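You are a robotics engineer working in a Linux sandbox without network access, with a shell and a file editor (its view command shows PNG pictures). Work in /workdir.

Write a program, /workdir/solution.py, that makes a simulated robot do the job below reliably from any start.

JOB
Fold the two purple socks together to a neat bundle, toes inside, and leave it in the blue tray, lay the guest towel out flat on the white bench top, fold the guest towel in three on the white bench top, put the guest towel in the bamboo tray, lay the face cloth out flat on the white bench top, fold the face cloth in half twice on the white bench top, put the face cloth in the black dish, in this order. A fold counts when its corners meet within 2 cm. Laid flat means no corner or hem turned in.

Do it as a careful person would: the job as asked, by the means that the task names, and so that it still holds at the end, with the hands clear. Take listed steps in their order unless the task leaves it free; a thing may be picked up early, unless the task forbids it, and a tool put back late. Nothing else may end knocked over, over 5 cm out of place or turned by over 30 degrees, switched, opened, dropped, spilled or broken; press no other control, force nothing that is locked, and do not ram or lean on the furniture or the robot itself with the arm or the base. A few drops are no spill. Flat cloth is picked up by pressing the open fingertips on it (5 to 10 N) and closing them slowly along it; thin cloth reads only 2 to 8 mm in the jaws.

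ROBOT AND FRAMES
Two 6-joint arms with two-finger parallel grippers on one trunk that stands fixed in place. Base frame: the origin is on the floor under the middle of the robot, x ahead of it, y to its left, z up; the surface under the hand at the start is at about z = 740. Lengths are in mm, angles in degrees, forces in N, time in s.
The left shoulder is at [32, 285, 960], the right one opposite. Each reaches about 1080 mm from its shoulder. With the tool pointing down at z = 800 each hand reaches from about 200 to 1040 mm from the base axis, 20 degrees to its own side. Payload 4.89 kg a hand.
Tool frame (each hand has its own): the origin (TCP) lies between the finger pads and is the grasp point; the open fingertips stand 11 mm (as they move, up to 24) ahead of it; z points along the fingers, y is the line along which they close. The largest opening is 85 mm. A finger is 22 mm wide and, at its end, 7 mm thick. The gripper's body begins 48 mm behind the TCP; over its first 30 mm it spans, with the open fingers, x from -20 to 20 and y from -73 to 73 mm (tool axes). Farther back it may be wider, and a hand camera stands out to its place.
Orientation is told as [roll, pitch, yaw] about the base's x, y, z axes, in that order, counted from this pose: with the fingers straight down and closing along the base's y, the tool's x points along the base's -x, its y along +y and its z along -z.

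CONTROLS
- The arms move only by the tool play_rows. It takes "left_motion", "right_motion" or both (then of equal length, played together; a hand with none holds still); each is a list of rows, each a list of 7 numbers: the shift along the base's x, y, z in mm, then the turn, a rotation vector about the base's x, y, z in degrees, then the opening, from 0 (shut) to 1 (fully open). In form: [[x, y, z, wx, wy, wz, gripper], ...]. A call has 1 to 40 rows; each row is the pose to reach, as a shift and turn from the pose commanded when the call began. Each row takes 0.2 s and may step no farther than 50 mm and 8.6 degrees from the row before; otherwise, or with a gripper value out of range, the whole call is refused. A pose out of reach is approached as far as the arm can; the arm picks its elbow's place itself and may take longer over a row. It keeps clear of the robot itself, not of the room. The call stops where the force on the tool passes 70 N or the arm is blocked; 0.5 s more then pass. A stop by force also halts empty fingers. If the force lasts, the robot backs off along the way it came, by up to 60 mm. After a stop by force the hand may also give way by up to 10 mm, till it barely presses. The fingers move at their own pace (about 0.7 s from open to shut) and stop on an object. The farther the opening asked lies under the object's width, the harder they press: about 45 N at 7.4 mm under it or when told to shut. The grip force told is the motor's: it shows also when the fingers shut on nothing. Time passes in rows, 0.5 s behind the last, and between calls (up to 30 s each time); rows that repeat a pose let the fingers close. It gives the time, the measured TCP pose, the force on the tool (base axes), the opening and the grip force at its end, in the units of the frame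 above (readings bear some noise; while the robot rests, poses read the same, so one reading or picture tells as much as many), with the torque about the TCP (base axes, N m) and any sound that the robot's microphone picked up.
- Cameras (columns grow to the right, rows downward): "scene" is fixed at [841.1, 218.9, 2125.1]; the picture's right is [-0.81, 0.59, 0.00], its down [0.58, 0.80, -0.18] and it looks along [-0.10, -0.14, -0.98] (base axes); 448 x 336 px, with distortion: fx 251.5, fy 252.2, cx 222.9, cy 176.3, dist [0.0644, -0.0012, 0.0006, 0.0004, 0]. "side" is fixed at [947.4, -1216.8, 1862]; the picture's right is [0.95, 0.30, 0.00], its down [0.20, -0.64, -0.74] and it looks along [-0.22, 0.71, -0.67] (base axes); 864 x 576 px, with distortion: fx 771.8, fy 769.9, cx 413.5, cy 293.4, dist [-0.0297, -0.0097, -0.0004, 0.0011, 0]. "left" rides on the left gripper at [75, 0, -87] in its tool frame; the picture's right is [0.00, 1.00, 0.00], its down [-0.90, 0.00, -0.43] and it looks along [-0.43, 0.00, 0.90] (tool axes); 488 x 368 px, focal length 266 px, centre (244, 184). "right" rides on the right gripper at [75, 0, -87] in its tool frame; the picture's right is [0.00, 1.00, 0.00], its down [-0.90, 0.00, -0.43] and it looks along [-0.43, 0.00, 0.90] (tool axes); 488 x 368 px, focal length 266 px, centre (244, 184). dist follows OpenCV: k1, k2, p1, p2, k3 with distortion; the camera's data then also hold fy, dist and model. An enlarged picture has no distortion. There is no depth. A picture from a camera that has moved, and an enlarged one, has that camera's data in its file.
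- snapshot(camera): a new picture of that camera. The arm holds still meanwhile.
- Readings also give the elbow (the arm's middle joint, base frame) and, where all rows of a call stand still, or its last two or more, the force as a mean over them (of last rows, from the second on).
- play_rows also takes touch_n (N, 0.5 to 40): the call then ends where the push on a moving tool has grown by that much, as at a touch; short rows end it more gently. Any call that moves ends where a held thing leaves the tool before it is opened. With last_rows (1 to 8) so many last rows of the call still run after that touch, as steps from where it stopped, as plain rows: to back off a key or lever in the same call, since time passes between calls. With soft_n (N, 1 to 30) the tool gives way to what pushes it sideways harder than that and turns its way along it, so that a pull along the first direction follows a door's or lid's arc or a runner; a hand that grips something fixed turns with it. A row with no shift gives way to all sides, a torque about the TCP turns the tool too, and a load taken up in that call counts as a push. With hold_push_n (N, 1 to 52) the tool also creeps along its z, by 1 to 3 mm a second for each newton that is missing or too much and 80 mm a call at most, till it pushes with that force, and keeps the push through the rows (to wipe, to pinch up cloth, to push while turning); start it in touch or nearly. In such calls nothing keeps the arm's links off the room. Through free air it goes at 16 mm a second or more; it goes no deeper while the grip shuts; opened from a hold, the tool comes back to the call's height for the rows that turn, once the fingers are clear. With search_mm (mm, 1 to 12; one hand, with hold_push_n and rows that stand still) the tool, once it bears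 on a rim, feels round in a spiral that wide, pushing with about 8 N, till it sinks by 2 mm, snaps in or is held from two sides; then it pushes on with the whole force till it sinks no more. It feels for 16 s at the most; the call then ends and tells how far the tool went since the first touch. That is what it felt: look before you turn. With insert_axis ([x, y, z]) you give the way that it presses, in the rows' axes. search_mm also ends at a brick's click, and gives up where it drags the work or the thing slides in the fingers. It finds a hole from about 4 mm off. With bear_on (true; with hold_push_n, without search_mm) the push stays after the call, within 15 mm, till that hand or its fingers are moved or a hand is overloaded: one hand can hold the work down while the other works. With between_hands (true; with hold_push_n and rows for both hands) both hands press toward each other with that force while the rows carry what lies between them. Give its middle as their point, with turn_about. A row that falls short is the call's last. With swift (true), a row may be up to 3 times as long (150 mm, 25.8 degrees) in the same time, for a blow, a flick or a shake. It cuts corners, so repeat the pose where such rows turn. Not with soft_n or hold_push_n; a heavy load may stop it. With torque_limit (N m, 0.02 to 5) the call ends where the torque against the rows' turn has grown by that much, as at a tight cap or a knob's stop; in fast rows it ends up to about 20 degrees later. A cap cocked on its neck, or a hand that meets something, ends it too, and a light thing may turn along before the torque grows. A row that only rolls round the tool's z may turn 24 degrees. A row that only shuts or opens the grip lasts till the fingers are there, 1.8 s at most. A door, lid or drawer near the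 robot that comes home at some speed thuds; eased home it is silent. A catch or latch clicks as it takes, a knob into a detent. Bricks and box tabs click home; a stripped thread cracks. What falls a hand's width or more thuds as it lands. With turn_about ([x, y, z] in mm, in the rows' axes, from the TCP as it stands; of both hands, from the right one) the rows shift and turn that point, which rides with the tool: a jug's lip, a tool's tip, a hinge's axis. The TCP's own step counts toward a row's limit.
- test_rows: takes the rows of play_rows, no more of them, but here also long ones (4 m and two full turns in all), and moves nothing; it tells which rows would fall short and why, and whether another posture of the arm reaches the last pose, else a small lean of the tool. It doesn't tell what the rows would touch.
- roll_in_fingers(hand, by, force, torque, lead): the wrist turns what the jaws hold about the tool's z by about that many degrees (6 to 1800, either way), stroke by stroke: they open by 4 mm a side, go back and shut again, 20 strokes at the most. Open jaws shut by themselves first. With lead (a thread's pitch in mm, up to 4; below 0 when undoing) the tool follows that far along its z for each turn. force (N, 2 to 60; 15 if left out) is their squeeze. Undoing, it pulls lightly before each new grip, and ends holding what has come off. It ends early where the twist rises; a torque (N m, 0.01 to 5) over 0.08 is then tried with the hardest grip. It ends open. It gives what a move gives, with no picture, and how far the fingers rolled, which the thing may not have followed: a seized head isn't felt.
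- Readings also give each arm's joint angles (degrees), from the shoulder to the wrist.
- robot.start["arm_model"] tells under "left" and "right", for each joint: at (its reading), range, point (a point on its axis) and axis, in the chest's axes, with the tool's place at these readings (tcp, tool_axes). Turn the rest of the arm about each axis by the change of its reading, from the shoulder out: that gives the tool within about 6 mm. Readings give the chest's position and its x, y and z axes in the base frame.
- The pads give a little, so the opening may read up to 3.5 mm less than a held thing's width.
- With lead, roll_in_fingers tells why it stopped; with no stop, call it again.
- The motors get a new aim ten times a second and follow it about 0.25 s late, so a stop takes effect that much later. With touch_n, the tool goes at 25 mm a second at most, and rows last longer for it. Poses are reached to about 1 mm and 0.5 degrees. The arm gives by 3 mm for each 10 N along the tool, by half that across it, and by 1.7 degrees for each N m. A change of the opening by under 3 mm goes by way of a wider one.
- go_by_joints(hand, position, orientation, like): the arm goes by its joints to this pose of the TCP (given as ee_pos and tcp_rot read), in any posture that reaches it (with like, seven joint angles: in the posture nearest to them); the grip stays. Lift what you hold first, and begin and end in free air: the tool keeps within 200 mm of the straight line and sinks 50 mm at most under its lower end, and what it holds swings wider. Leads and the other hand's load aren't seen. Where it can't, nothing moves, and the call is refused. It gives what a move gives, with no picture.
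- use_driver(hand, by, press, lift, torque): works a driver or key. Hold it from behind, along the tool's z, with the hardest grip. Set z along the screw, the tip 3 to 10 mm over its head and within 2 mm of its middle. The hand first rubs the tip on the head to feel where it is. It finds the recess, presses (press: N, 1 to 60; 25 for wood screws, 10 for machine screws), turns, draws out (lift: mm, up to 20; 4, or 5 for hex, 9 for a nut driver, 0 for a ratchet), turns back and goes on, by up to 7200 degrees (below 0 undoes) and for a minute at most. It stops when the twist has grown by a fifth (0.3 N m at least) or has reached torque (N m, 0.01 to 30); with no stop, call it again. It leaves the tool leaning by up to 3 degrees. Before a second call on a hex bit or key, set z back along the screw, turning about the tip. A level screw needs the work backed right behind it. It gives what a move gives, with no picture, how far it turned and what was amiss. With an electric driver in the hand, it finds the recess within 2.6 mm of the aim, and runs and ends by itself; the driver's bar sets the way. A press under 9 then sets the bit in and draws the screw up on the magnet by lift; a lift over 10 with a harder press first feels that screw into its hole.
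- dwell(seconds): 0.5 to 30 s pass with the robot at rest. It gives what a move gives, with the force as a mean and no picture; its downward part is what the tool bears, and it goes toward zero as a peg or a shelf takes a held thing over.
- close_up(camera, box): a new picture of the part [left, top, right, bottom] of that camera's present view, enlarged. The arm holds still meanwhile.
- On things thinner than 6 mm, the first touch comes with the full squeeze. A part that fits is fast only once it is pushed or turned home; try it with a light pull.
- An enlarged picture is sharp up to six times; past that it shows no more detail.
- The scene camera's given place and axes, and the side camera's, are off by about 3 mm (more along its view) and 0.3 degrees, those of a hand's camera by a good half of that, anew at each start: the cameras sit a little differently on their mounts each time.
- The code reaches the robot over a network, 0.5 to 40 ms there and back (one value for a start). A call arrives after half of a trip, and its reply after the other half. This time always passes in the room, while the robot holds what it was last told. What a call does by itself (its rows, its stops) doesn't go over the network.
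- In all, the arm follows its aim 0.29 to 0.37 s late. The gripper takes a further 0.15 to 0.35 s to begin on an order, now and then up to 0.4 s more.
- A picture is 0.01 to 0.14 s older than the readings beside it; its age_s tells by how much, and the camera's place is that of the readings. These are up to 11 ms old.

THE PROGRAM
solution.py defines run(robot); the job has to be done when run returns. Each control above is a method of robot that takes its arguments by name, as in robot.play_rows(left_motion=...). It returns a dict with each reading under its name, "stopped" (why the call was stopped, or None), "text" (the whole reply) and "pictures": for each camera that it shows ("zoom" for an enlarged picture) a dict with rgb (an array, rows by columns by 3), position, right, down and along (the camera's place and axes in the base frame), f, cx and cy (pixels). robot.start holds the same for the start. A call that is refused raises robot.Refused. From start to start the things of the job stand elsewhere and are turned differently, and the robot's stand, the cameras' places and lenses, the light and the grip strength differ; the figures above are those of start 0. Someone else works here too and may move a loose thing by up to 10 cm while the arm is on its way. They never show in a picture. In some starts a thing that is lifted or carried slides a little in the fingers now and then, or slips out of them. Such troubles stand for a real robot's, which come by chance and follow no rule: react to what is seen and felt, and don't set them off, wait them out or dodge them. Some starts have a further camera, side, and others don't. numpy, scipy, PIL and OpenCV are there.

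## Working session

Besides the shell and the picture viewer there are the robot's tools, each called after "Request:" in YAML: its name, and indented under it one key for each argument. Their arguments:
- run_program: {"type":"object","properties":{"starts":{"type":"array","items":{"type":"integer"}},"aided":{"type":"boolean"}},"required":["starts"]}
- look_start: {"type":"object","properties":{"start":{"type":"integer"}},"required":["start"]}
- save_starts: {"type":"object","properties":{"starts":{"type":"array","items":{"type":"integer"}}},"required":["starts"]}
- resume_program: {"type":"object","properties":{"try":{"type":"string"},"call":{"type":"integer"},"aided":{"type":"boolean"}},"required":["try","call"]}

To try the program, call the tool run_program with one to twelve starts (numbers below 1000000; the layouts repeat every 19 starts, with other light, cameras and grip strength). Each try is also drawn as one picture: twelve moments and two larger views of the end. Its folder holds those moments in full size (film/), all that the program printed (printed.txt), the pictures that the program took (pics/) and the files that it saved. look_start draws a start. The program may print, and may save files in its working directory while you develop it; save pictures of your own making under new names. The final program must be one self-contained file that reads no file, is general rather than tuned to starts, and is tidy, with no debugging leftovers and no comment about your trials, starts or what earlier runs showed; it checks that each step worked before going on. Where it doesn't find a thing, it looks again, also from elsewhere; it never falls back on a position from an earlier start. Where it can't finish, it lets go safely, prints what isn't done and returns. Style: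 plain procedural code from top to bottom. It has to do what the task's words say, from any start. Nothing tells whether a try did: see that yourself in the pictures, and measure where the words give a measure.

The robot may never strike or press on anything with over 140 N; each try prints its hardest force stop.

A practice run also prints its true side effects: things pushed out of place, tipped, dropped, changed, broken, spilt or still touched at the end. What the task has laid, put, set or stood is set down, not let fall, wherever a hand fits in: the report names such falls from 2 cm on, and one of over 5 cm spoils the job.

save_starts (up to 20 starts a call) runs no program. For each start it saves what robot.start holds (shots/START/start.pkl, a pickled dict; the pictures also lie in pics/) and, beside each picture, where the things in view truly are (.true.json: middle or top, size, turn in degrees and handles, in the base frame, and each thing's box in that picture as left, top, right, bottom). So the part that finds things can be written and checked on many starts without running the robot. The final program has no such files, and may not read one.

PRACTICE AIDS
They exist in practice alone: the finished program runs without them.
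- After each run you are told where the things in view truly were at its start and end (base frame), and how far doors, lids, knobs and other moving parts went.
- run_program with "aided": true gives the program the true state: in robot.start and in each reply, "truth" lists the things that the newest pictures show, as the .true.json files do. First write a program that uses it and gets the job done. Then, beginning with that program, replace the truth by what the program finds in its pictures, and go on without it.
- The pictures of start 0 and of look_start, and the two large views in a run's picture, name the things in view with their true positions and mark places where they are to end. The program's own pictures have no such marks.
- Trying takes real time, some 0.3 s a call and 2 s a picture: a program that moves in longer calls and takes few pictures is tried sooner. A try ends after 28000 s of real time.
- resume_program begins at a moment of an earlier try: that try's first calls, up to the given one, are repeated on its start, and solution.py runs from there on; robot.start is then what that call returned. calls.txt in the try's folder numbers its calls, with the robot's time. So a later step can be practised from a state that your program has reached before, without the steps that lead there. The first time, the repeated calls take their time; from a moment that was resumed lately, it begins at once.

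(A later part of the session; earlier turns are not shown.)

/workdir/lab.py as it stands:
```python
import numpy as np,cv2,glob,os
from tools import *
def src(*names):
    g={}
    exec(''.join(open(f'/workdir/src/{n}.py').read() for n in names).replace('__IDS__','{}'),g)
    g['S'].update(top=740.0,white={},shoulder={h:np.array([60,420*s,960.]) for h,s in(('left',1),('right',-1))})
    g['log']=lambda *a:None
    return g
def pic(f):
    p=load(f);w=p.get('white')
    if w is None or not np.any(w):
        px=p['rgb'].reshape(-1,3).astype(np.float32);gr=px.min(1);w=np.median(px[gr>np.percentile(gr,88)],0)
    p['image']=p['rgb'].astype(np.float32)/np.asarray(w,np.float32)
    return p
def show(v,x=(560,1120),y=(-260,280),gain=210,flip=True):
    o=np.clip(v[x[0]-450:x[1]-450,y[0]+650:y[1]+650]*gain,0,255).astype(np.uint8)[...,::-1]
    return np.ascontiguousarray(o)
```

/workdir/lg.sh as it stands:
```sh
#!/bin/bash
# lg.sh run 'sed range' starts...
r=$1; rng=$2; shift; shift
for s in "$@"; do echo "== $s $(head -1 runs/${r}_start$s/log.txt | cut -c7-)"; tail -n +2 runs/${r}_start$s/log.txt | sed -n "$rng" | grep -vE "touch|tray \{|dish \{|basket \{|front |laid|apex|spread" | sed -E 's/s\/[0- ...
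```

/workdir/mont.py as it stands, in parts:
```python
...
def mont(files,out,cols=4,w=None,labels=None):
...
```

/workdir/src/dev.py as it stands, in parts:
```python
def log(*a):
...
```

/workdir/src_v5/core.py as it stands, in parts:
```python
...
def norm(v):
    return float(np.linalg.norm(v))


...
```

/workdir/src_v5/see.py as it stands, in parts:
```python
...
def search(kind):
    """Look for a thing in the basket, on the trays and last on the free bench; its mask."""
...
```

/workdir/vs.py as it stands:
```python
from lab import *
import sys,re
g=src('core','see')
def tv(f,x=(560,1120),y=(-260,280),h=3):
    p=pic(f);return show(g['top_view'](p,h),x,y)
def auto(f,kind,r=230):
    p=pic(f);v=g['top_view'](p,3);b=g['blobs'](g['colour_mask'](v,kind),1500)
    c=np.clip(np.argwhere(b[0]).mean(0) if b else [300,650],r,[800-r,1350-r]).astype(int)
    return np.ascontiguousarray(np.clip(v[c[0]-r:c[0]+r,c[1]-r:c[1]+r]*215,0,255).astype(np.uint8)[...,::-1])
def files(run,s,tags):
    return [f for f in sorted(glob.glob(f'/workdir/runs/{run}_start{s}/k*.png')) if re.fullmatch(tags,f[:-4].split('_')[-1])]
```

View /workdir/v/a.png

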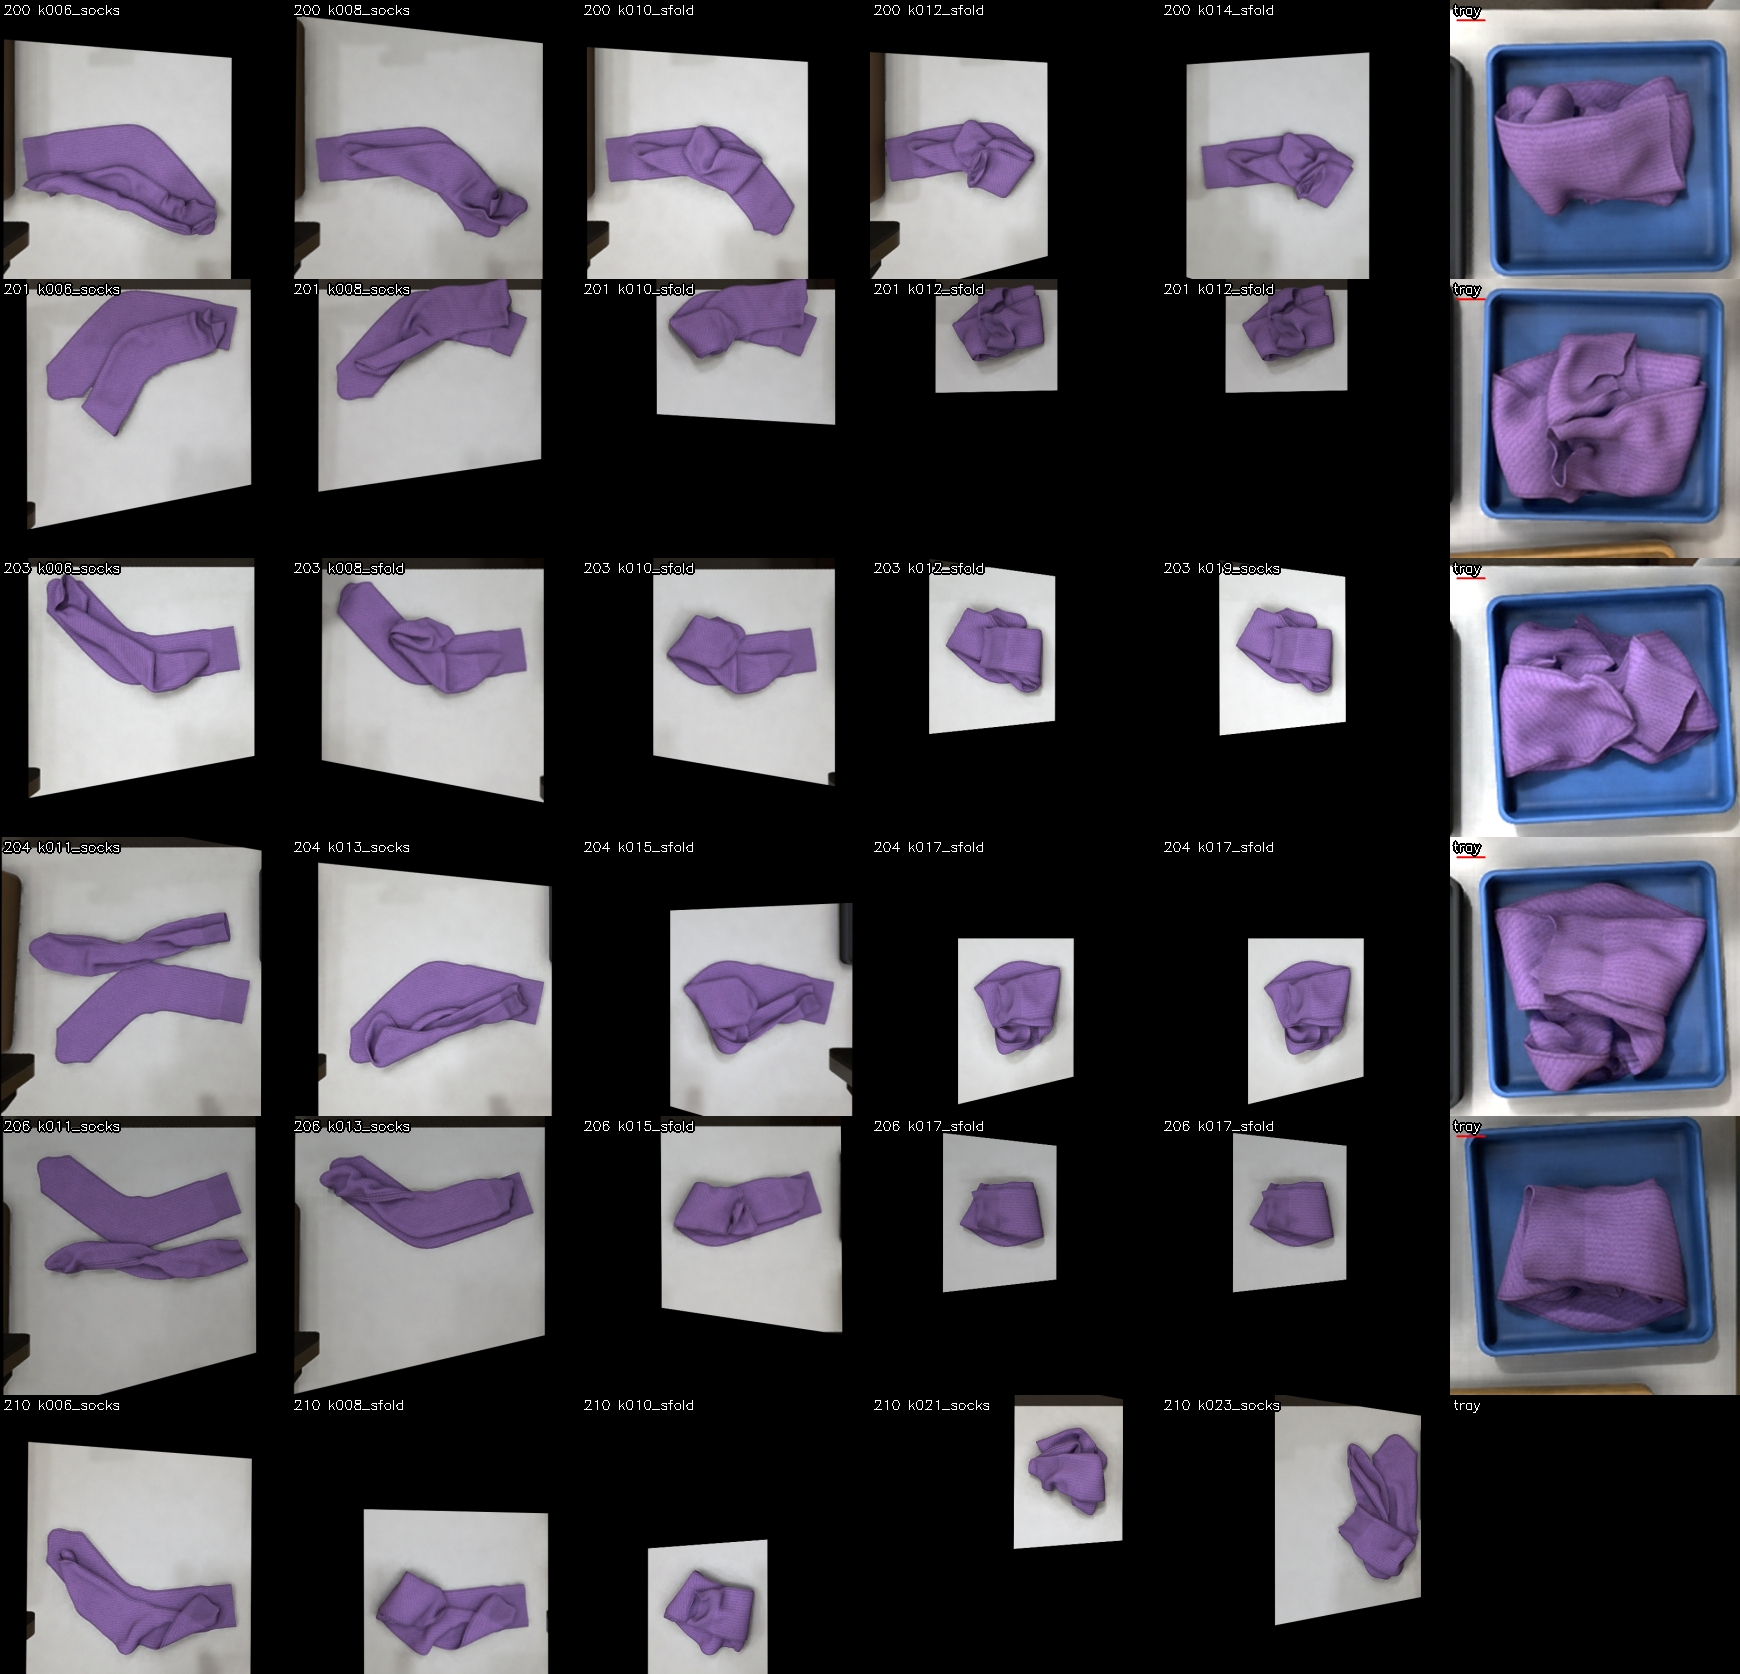

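```bash
cd /workdir && for s in 200 201 202 203 204 205 206 207 208 209 210 211; do echo $s $(grep " bundle \[" runs/014_start$s/log.txt | head -4| cut -d' ' -f3-); done; for s in 202 204 205 206 209; do W=2600 ./lg.sh 014 '/STEP the socks/,$p' $s | sed -E 's/\|[0-9]+: (l|r)([0-9.]+)/ \1\2/g; s/quad \[\[\[[^|]*\]\]\] /quad /g; s/BOX[^|]*/BOX/g; s/length/L/g'; done
```

```text
200 [119.6, 139.3] 13600 [97.4, 140.9] 11583
201 [127.0, 166.8] 17122 [125.7, 154.7] 16003
202 [126.7, 165.3] 16816 [114.2, 151.1] 14032
203 [135.1, 189.7] 19704 [160.8, 139.7] 17667 [114.1, 155.1] 13872
204 [163.5, 160.6] 19823 [146.6, 147.4] 16619
205 [115.4, 148.6] 13775 [107.6, 137.3] 12317
206 [120.2, 152.4] 14292 [111.1, 134.4] 12255
207 [141.7, 141.6] 16172 [123.8, 135.4] 13781
208 [122.2, 166.4] 15919 [115.5, 151.0] 13866
209 [114.9, 152.2] 14224 [106.3, 144.2] 11890
210 [141.0, 160.2] 16780 [158.6, 220.6] 19903 [126.2, 187.5] 18952 [203.3, 155.5] 23226
211 [120.5, 162.3] 15734 [108.8, 149.4] 13087
== 202 {over: 0, high: 70, ahead: 0, lax: 1, most: 15, drop: , at: 2}
110: STEP the socks bundled in the blue tray None r8.3|146: L 301 l4|169: L 496 r7 r2.9|206: stretch True 200 3.5 2.5|222: HEM {left: {[649,177],angle: 92,0.2},right: {[607,-96],angle: 91,0.1}} l5.3 r4.5|239: stretch True 250 0 4|239: RETRY the cloth slipped|260: corner {[587,-60],angle: 90,1.3} r4.3|279: L 401 l7.9|301: L 369 r6.2|322: L 335 l4.9|345: L 349 r2.9|366: L 472 l5.9 l5.2|402: stretch True 220 2.2 2.6|419: HEM {left: {[638,137],angle: 92,0.2},right: {[639,-140],angle: 93,0.3}} l3.6 r4.2|436: stretch True 248 3.6 4.1|453: quad [279,417,272,417] 98 1.7 1.1|453: FLAT l5.3 r5.1|473: BOX|491: BOX|520: in tray [924,496,762] [0.3,0.2,0.4]|525: BOX|525: share 100 100 [[-69,-2.6],[67,9.5]] {[931,396],2.5,1,0.9}|534: STEP the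 guest towel folded in the bamboo tray None r9|574: L 266 l4|595: L 393 r7.6 r3.9|628: stretch True 232 3.1 3.7|639: HEM {left: {[893,-94],angle: 95,0.5},right: {[627,-97],angle: 90,0}} r3.6|654: second [893,-94] []|654: RETRY the next corner does not show|670: corner {[915,-171],angle: 120,2.6} r6.9|687: L 318 l6.3|710: L 389 r4.4 r2.8|740: stretch True 221 3.8 2.5|750: quad [268,267,253,262] 94 5.6 1.5|750: HEM {left: {[664,159],angle: 90,0.1},right: {[629,-106],angle: 90,0.1}} l3.4 r3|762:    STOP stopped in row 4 (right hand): the held thing left the tool; the commanded pose is now the measured one|762: RETRY SLIP|780: HEM {left: {[868,184],angle: 87,0.4},right: {[848,-82],angle: 92,0.2}} l3.5 r4.5|793: stretch True 233 3.5 4.5|804: quad [268,267,263,265] 97 1.8 1.3|804: FLAT l3.4 r6|824: BOX|840: BOX|860: in tray [708,376,763] [0.9,-0.9,2.6]|865: BOX|865: share 100 100 [[-68,-5.7],[74,7.4]] {[707,315],1.5,1,0.9}|872: STEP the face cloth folded in the black dish None|

== 204 {over: 0, high: 45, ahead: 25, lax: 1, most: 15, drop: both, at: 3}
133: STEP the socks bundled in the blue tray None r9.4|165: L 400 l7.2|188: L 405 r6.1|211: L 445 l8.1|232: L 363 r9.8|252: L 424 l6.5|276: L 452 r6.1|300: L 337 l4.7|320: L 435 r5.7|332: RETRY no corner came to hand|346: corner {[695,-153],angle: 89,0.3} r3.3|364: L 482 l5.9 l6.3|401: stretch True 154 4.7 2.5|418: corner {[610,-56],angle: 89,0.2} r1.9|428:    STOP stopped in row 4 (right hand): the held thing left the tool; the commanded pose is now the measured one|428: RETRY SLIP|439: corner {[638,76],angle: 93,0.3} l4.1|458: L 503 r2.6 r3.5|496: stretch True 245 2.1 3.3|513: HEM {left: {[638,155],angle: 91,0.1},right: {[628,-123],angle: 90,0}} l4.2 r3.5|529: stretch True 245 4.2 3.6|546: quad [279,415,275,419] 99 1.4 0.7|546: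 FLAT l6.7 r4.5|566: BOX|585: BOX|613: in tray [938,538,760] [0.6,-1.1,0.8]|618: BOX|618: share 100 100 [[-68,5.2],[74,6.3]] {[937,436],-1.8,1,1}|627: STEP the guest towel folded in the bamboo tray None r9.8|661: L 262 l3.9|682: L 391 r5.9 r4.4|715: stretch True 236 3.9 4.1|727: quad [206,268,257,264] 85 3.8 2|727: HEM {left: {[994,100],angle: 82,2},right: {[889,-133],angle: 91,0.1}} l6.1 r4.4|741: stretch True 236 5 4.4|752: quad [270,265,262,268] 97 2.1 1.4|752: FLAT l4.7 r6.6|773: BOX|790: BOX|810: in tray [709,374,762] [0.3,-0.1,1.3]|815: BOX|815: share 100 100 [[-66,-5],[77,-5]] {[706,314],0,1,1}|822: STEP the face cloth folded in the black dish None|

== 205 {over: 4, high: 45, ahead: 25, lax: 1, most: 15, drop: , at: 3}
106: STEP the socks bundled in the blue tray None r8.8|142: L 323 l4.8|162: L 451 r8|185: L 368 l5.3|208: L 503 r5.3 r2.6|245: stretch True 193 3.8 2.7|262: corner {[603,-99],angle: 90,0.2} r3.7|283: L 466 l4.6|303: L 386 r3.6|326: L 455 l5.2|349: L 449 r2.8|369: L 446 l4.4|390: L 470 r3.6 r3.7|424: stretch True 149 3.2 3.7|441: quad [279,409,276,421] 98 4.3 1.6|441: FLAT l4.4 r5.2|462: BOX|473: RETRY the fingers did not get the cloth|486: quad [291,282,272,277] 68 3.5 1.6|486: HEM {left: {[649,138],angle: 92,0.2},right: {[691,-149],angle: 82,1.6}} l4.8 r3.7|503: stretch True 244 4.5 3.7|520: quad [281,300,279,297] 71 3.5 1|520: HEM {left: {[741,149],angle: 93,0.2},right: {[737,-131],angle: 91,0.1}} l4.7 r5.2|539: stretch True 249 4 5.2|556: quad [281,419,277,418] 100 2.4 0.8|556: FLAT l7.7 r3.9|577: BOX|597: BOX|624: in tray [942,502,761] [0.1,-0.7,0.6]|629: BOX|629: share 100 100 [[-65,-6.4],[83,-0.1]] {[936,400],-4,1,1}|638: STEP the guest towel folded in the bamboo tray None r8.9|672: L 223 l5.2|693: L 289 r3.9|713: L 302 l4.8|734: L 324 r2.8|754: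 L 378|754: NEXT {[712,-101],angle: 96,0.7,272} l3.6|765: stretch True 218 3.6 2.8|776: HEM {left: {[633,124],angle: 91,0.1},right: {[658,-145],angle: 90,0.1}} l3.7 r3.9|794: stretch True 239 3.2 3.9|804: quad [271,268,267,267] 99 2 0.3|804: FLAT l7 r4.4|823: BOX|840: BOX|861: in tray [711,374,762] [-0.2,-0.1,1.8]|866: BOX|866: share 100 100 [[-64,-4.6],[74,4.9]] {[709,313],0.8,1,1}|873: STEP the face cloth folded in the black dish None|

== 206 {over: -5, high: 45, ahead: 25, lax: 1, most: 15, drop: both, at: 3}
130: STEP the socks bundled in the blue tray None r9.7|167: L 303 l2.9|189: L 451 r5.8|211: L 403 l6.9|235: L 304 r5|256: L 363 l5|278: L 405 r4.4|302: L 435 l6.4|325: L 501 r6.7 r4.5|362: stretch True 199 3.7 3.5|380: HEM {left: {[643,131],angle: 93,0.3},right: {[643,-146],angle: 92,0.2}} l3.9 r2.9|396: stretch True 242 3.9 2.4|413: quad [278,416,274,419] 99 1.2 0.6|413: FLAT l4.7 r6|433: BOX|452: BOX|479: in tray [940,499,761] [-0.1,-1.9,3.7]|484: BOX|484: share 100 99 [[-58,-0.9],[88,21]] {[943,398],1.5,1,0.9}|492: STEP the guest towel folded in the bamboo tray None r8.7|528: L 273 l4.6|551: L 364|551: NEXT {[692,123],angle: 94,0.3,280} r4.4|562: stretch True 233 4.1 4|572: HEM {left: {[660,84],angle: 89,0},right: {[723,-178],angle: 89,0}} l3.7 r3.7|590:    STOP stopped in row 17 (left hand): the held thing left the tool; the commanded pose is now the measured one|590: RETRY SLIP|606: corner {[812,-80],angle: 95,1.2} r4.6|625: L 346|625: NEXT {[685,-130],angle: 89,1.6,286} l5.4|636: stretch True 206 4.9 4.2|646: HEM {left: {[682,117],angle: 93,0.2},right: {[723,-145],angle: 91,0.1}} l4.1 r3.3|667: stretch True 238 3.5 2.9|678: quad [268,267,265,266] 98 3 0.4|678: FLAT l6 r4.3|699: BOX|715: BOX|735: in tray [712,377,764] [0.6,-0.5,0.7]|741: BOX|741: share 100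 100 [[-66,-4.4],[73,2.2]] {[708,316],0,1,1}|747: STEP the face cloth folded in the black dish None|

== 209 {over: -5, high: 45, ahead: 25, lax: 1, most: 15, drop: , at: 1}
91: STEP the socks bundled in the blue tray None r9.2|128: L 303 l4.3|150: L 424 r3.8|172: L 459 l4.8|193: L 426 r3.1|214: L 473 l4.3 l4.4|248: stretch True 198 3.7 2.3|265: HEM {left: {[642,140],angle: 90,0},right: {[641,-138],angle: 91,0.1}} l3 r6.9|283: stretch True 249 2.5 3.6|300: quad [278,417,277,418] 98 1.9 0.3|300: FLAT l4.4 r7.4|320: BOX|338: BOX|365: in tray [933,545,761] [0.9,-0.6,1.1]|370: BOX|370: share 99 98 [[-50,-10],[91,16]] {[937,445],1.5,1,1}|379: STEP the guest towel folded in the bamboo tray None r8.3|414: L 272 l5.2|437: L 317 r3.7|459: L 345 l4.3|479: L 318 r4|501: L 354 l4 l4.8|530: stretch True 227 4.5 3.8|541: corner {[645,42],angle: 89,0.1} l5.6|561: L 352 r8.8 r5.1|594: stretch True 227 2.2 4.9|605: HEM {left: {[692,168],angle: 93,0.2},right: {[637,-93],angle: 92,0.2}} l6 r4.1|623: stretch True 231 5.7 3.6|633: quad [269,266,258,264] 98 1.6 1.7|633: FLAT l4.1 r3.1|652: BOX|668: BOX|690: in tray [711,374,762] [-0.4,-0.2,2.3]|696: BOX|696: share 100 100 [[-63,-2],[76,-2]] {[708,315],1.5,1,1}|703: STEP the face cloth folded in the black dish None|
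```

```bash
cd /workdir && cat > m4.py <<'E'
from vs import *; from mont import mont
import sys
run=sys.argv[1];ss=sys.argv[2:];ims=[];lab=[]
def br(f):
    m=cv2.imread(f).astype(float)[::-1,::-1];return np.ascontiguousarray(np.clip((m/np.percentile(m,95))**0.7*255,0,255).astype(np.uint8)[60:290])
for s in ss:
  for tag in ('bend','tend'):
        ims.append(br(files(run,s,tag)[-1]));lab.append(f'{s} {tag}')
mont(ims,'v/a.png',4,488,lab)
ims=[];lab=[]
for i in range(0,len(ss),6):
  for tag,h,n in (('fold1',6,0),('fold2',10,0),('tray',15,1)):
    for s in (ss[i:i+6]+ss[:6])[:6]:
        fs=[f for f in files(run,s,tag) if g['blobs'](g['colour_mask'](g['top_view'](pic(f),h),'towel'),25000)]
        f=fs[-1] if tag!='tray' else fs[0]
        for f in fs[::-1]:
            v=g['top_view'](pic(f),h);b=g['blobs'](g['colour_mask'](v,'towel'),25000)[0]
            if tag=='tray' or abs(np.argwhere(b).mean(0)[1]-650)<100:break
        if tag=='tray':
            f=fs[0] if len(fs)==1 else max(fs,key=lambda f:g['colour_mask'](g['top_view'](pic(f),h),'towel').sum());v=g['top_view'](pic(f),h);b=g['blobs'](g['colour_mask'](v,'towel'),25000)[0]
        c=np.argwhere(b).mean(0).astype(int);r=165;v=np.pad(v,((r,r),(r,r),(0,0)))[c[0]:c[0]+2*r,c[1]:c[1]+2*r]
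        v=np.ascontiguousarray(np.clip(v**0.7*270,0,255).astype(np.uint8)[...,::-1]);cv2.line(v,(10,30),(30,30),(0,0,255),2)
        ims.append(v if tag=='fold1' else v);lab.append(f'{s} {tag}')
mont(ims,'v/b.png',6,330,lab)
E
python m4.py 014 200 201 202 203 204 205 206 207 208 209 211
```

```text
(no output)
```

View /workdir/v/a.png

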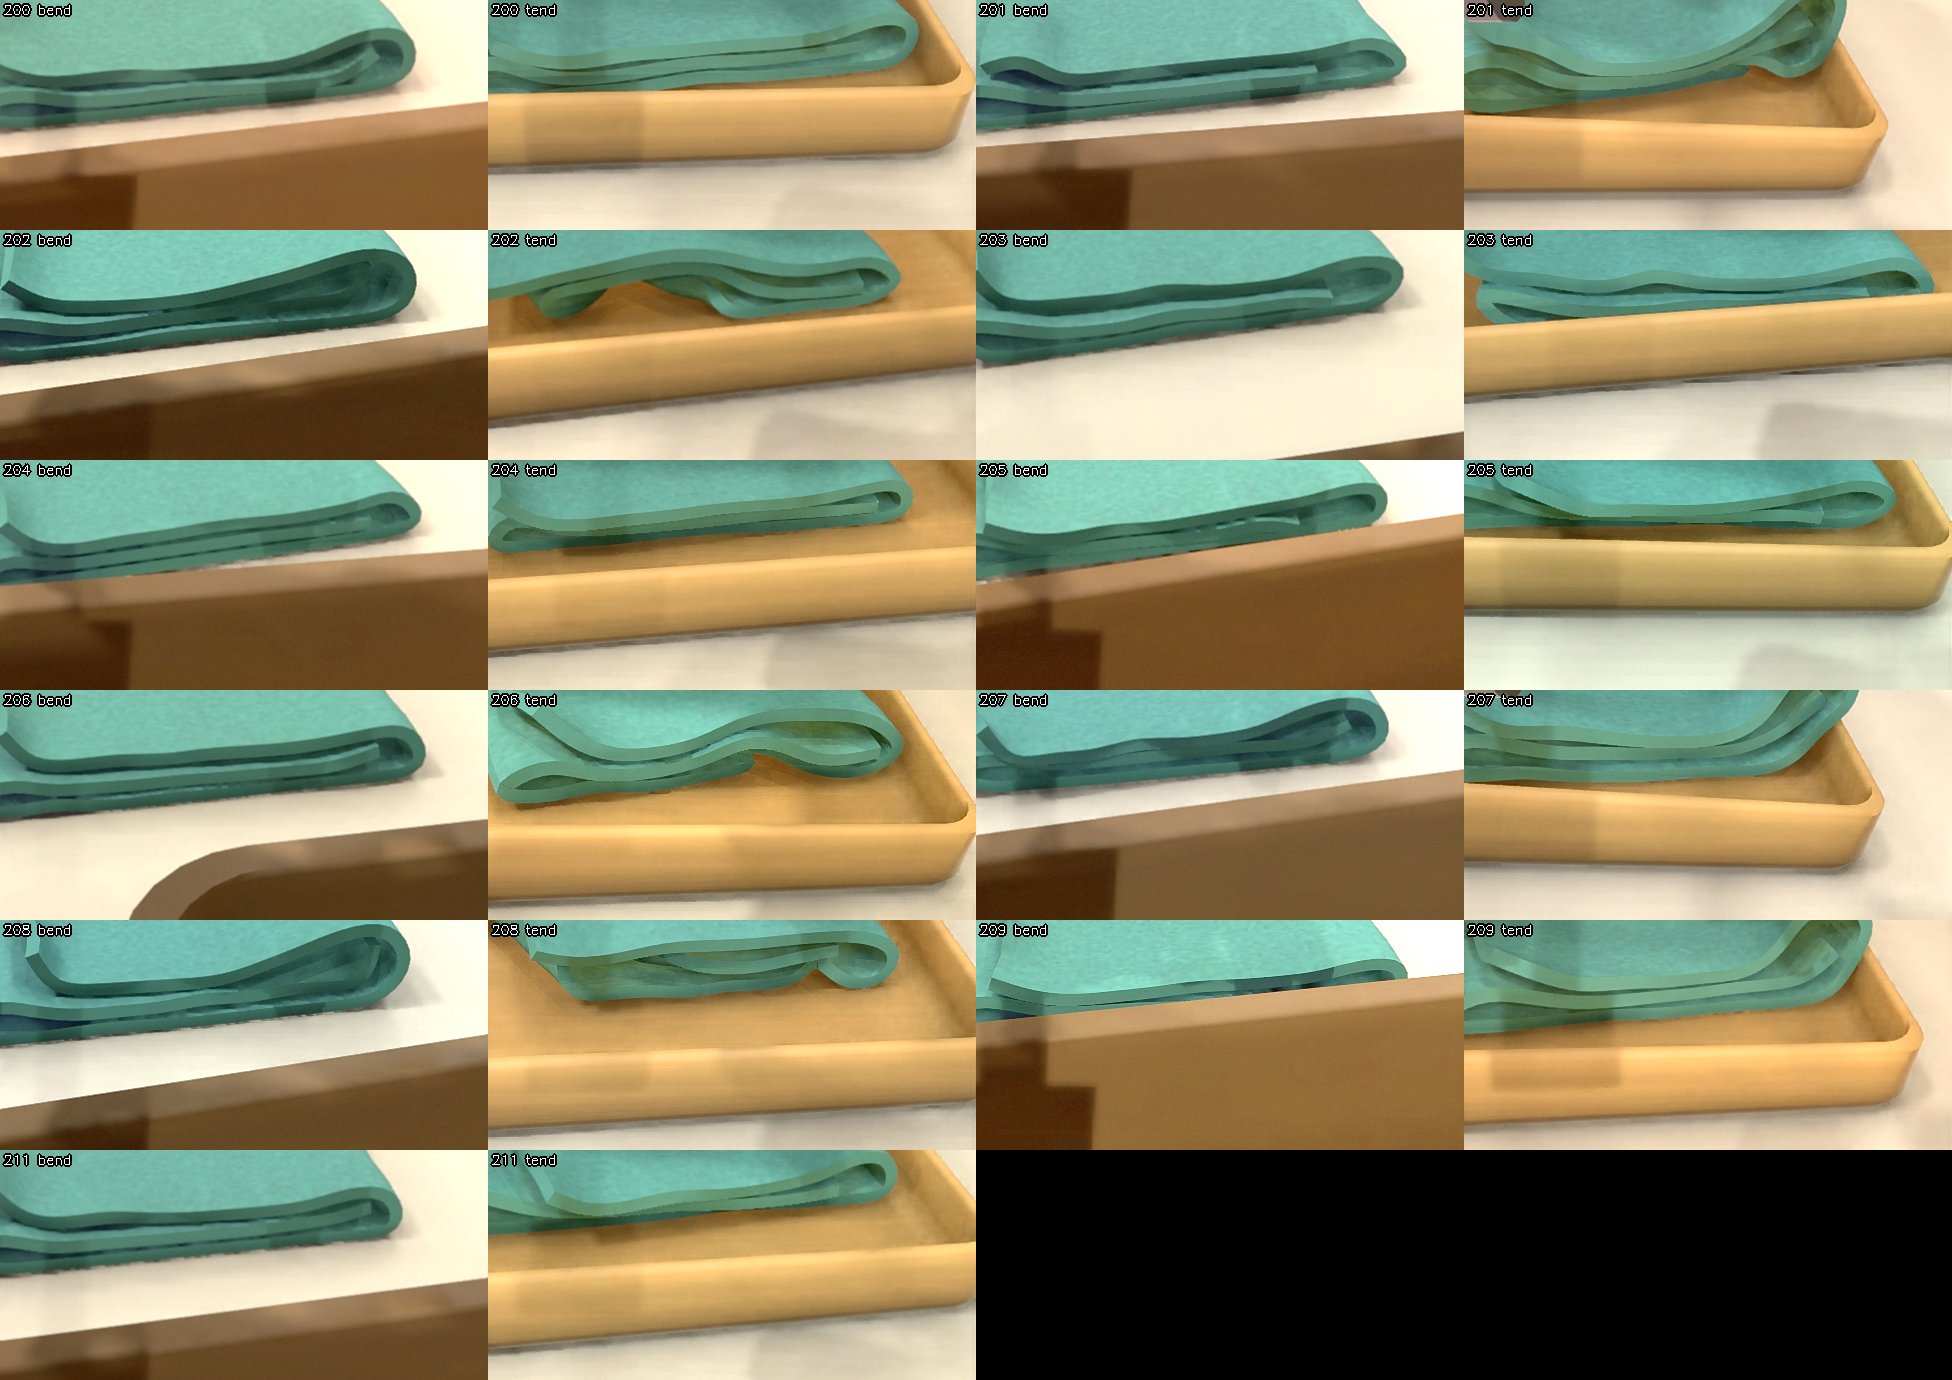

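View /workdir/v/b.png

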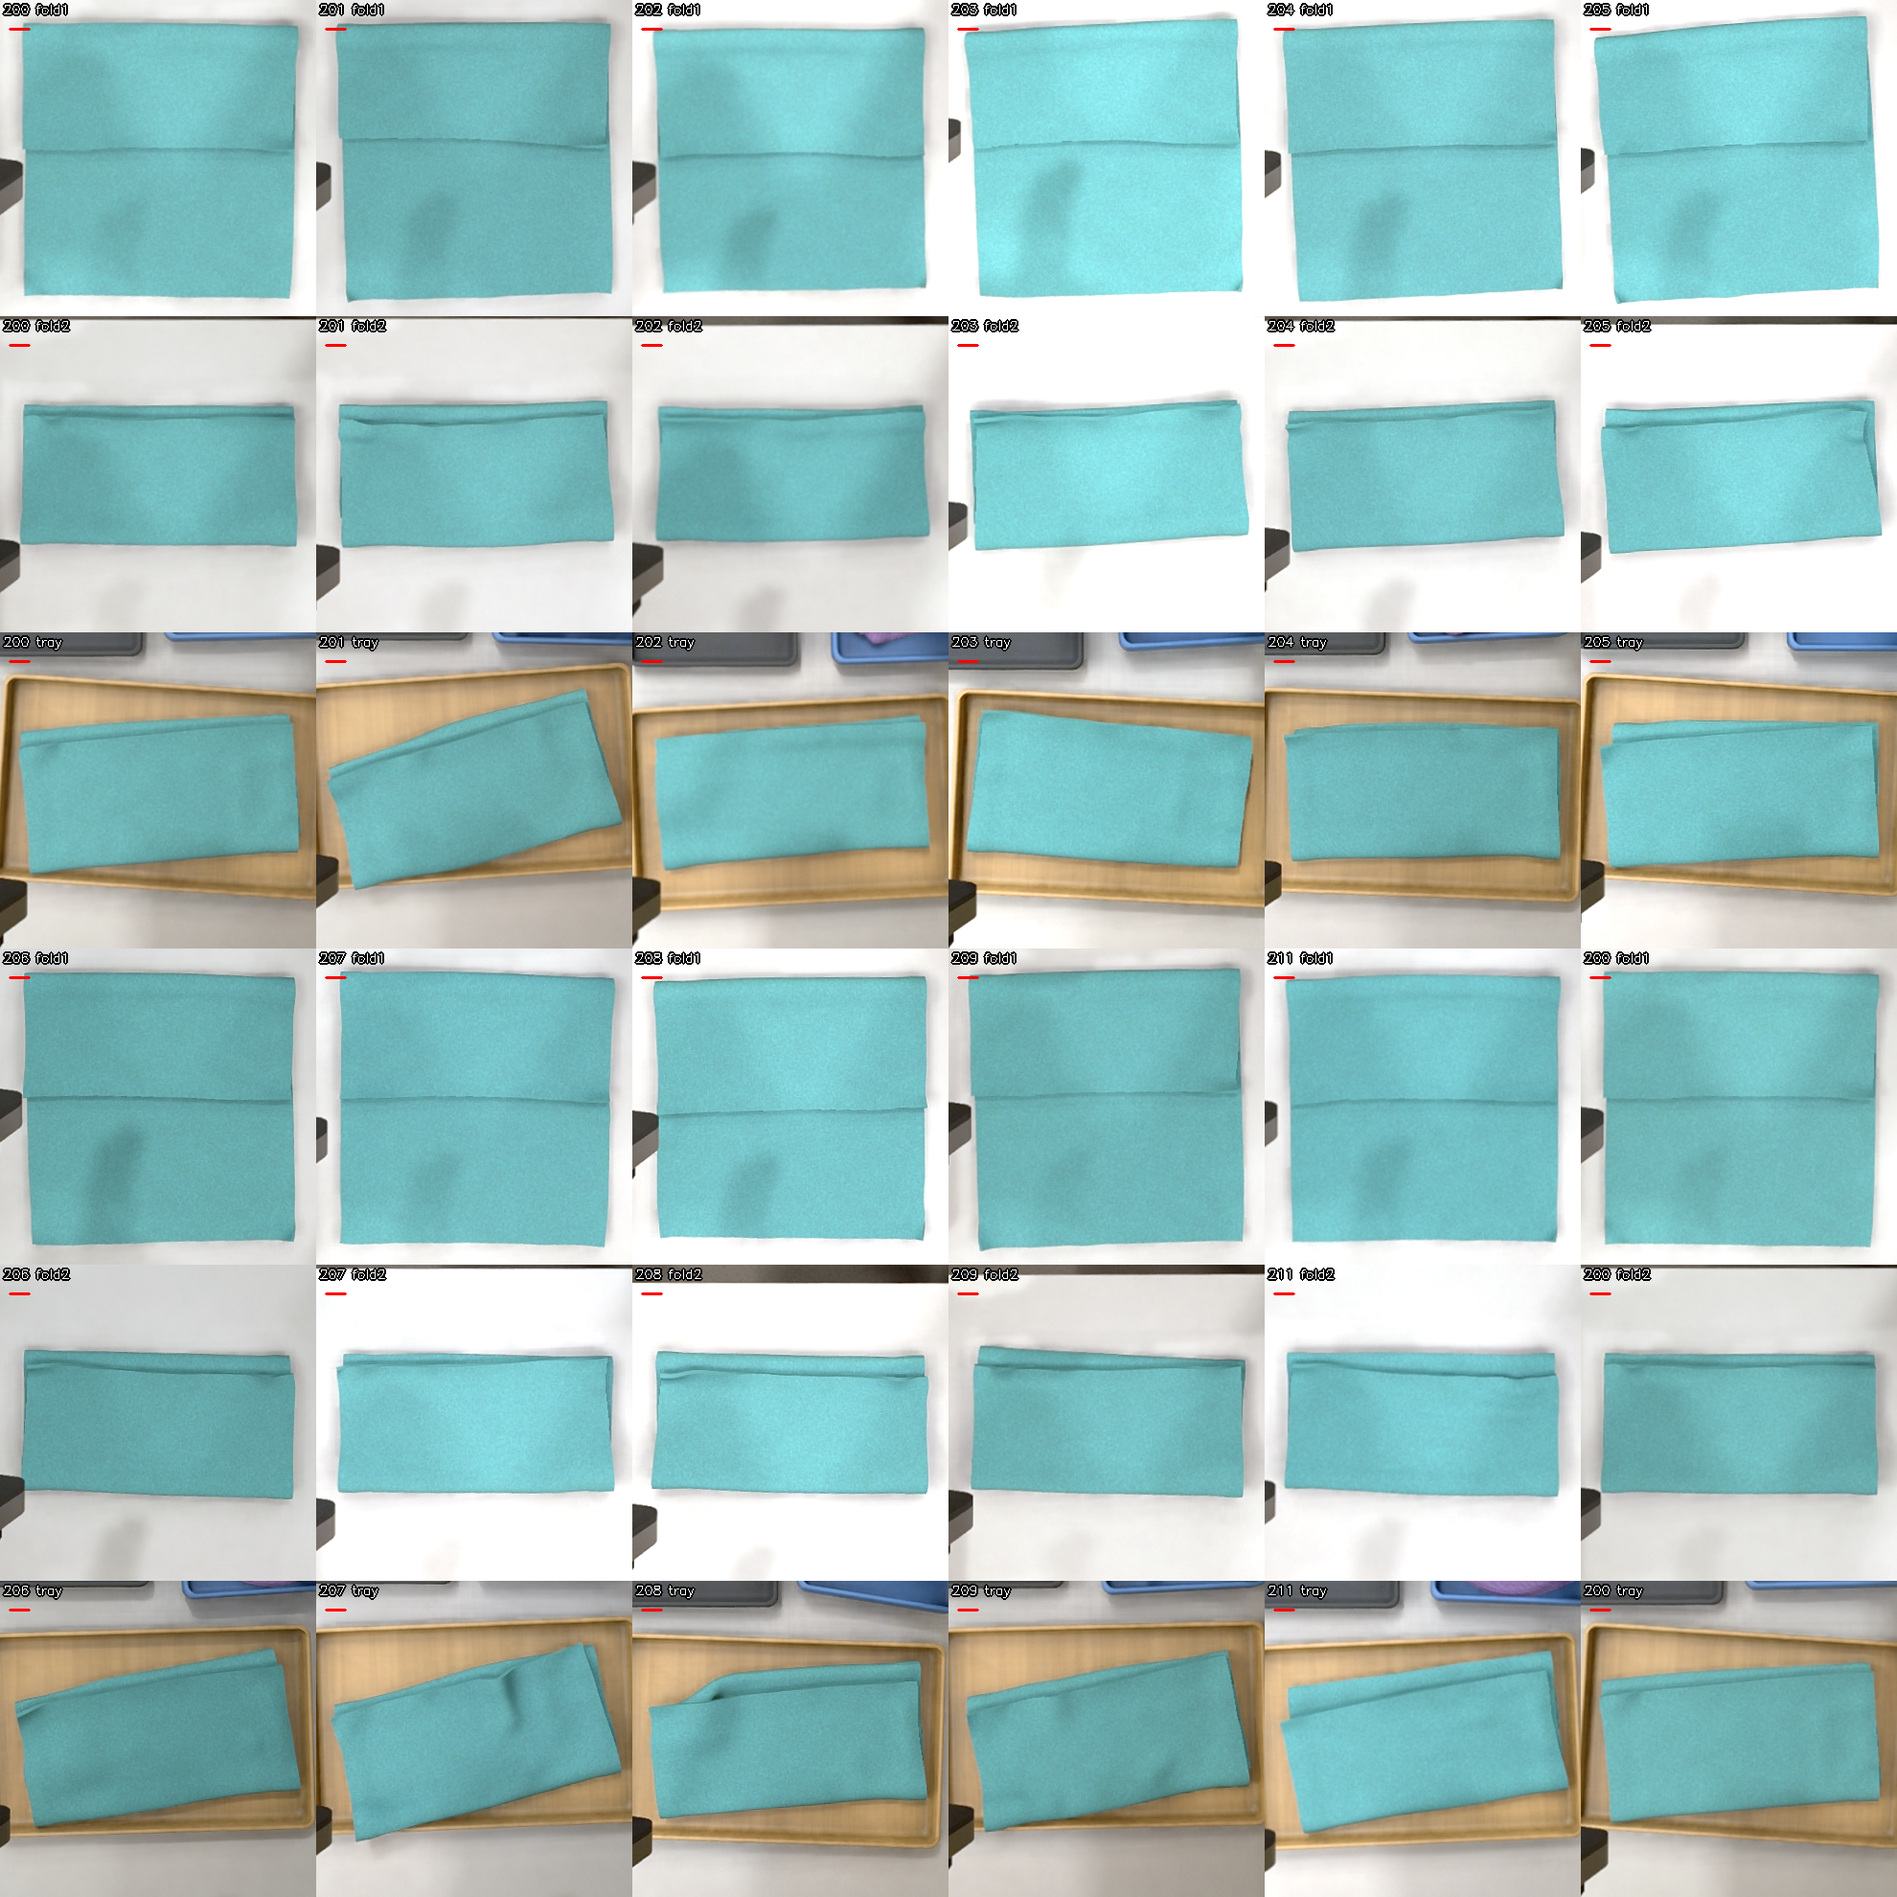

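```bash
cd /workdir && cat > an1.py <<'E'
import re,glob,sys,numpy as np,ast
for d in sorted(sum((glob.glob(f'runs/{r}_start*') for r in sys.argv[1:]),[])):
    L=open(d+'/log.txt').read().split('\n')
    for i,l in enumerate(L):
        if 'BOX fold1' in l:
            box=np.array(ast.literal_eval(re.search(r'\[\[\[.*\]\]\]',l)[0]))
            if np.linalg.norm(box[1,0]-box[0,0])<200:continue
            j=max(k for k in range(i) if ' quad ' in L[k]);q=np.array(ast.literal_eval(re.search(r'\[\[\[.*\]\]\]',L[j])[0]))
            pull=max(0,q[1,:,0].max()-950)
            w=[float(re.search(r' w ([0-9.]+)',x)[1]) for x in L[j:i] if 'PINCH' in x]
            laid=[x for x in L[j:i] if 'laid' in x][-1]
            t=np.array(ast.literal_eval(re.search(r'\[\[.*?\]\]',laid)[0]))
            f=np.array(ast.literal_eval(re.findall(r'\[\[.*?\]\]',laid)[1]))
            print(d[5:],'len',np.linalg.norm(q[1]-q[0],axis=1).round(0),'near',q[0,:,0].round(0),'pull %.0f'%pull,'moved %.1f'%(q[1,:,0].mean()-box[1,:,0].mean()-pull),'X %.1f'%np.linalg.norm(box[1,0]-box[0,0]),'w',w,'tip-far %.0f'%(box[1,:,0].mean()-t[:,0].mean()),'fx',f[:,0])
E
python an1.py 011 014
```

```text
011_start102 len [416. 417.] near [608. 611.] pull 78 moved -7.5 X 279.6 w [6.5, 4.2] tip-far 183 fx [-1.8 -0.9]
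011_start106 len [418. 418.] near [606. 608.] pull 76 moved -5.2 X 285.9 w [5.0, 3.8] tip-far 182 fx [-1.2 -0.5]
011_start108 len [418. 419.] near [611. 616.] pull 84 moved -11.2 X 284.8 w [3.6, 6.4] tip-far 188 fx [-0.6  0.3]
011_start111 len [415. 419.] near [615. 605.] pull 79 moved -10.0 X 284.0 w [4.6, 4.0] tip-far 186 fx [-0.4 -0.6]
011_start95 len [420. 419.] near [600. 603.] pull 72 moved -9.4 X 283.4 w [4.5, 4.1] tip-far 186 fx [-1.  0.]
011_start97 len [420. 418.] near [602. 609.] pull 77 moved -5.5 X 284.2 w [6.8, 6.2] tip-far 183 fx [-0.4 -0.2]
011_start99 len [419. 414.] near [648. 633.] pull 115 moved -4.8 X 281.2 w [5.8, 4.6] tip-far 180 fx [-0.1 -0.4]
014_start200 len [422. 422.] near [611. 607.] pull 83 moved -5.7 X 286.0 w [4.4, 4.8] tip-far 184 fx [-1.6 -0.9]
014_start201 len [421. 421.] near [607. 609.] pull 80 moved -11.4 X 288.5 w [4.4, 3.4] tip-far 189 fx [-2.2 -0.5]
014_start202 len [417. 418.] near [609. 615.] pull 82 moved 1.0 X 274.1 w [5.3, 5.1] tip-far 175 fx [-1.1 -0.9]
014_start203 len [420. 415.] near [609. 608.] pull 78 moved -8.8 X 284.9 w [4.5, 4.0] tip-far 185 fx [-0.2 -1.2]
014_start204 len [420. 416.] near [604. 617.] pull 82 moved -9.2 X 285.6 w [6.7, 4.5] tip-far 184 fx [ 0.1 -0.6]
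014_start205 len [422. 410.] near [608. 644.] pull 102 moved -10.9 X 282.9 w [4.4, 5.2] tip-far 186 fx [-1.4 -0.6]
014_start205 len [419. 420.] near [604. 615.] pull 85 moved -7.9 X 285.4 w [7.7, 3.9] tip-far 186 fx [-0.5  0.2]
014_start206 len [419. 417.] near [609. 616.] pull 82 moved -12.4 X 284.4 w [4.7, 6.0] tip-far 188 fx [-0.9 -1.1]
014_start207 len [423. 425.] near [607. 607.] pull 82 moved -7.4 X 285.3 w [4.8, 6.5] tip-far 186 fx [-1.1  0. ]
014_start208 len [418. 417.] near [617. 615.] pull 85 moved -2.5 X 274.0 w [4.0, 4.1] tip-far 179 fx [-1.4 -2.4]
014_start209 len [418. 417.] near [609. 616.] pull 83 moved -8.4 X 286.8 w [4.4, 7.4] tip-far 185 fx [-0.4 -0.8]
014_start211 len [422. 420.] near [607. 610.] pull 80 moved -7.9 X 278.2 w [5.2, 5.3] tip-far 185 fx [-1.3 -0.5]
```

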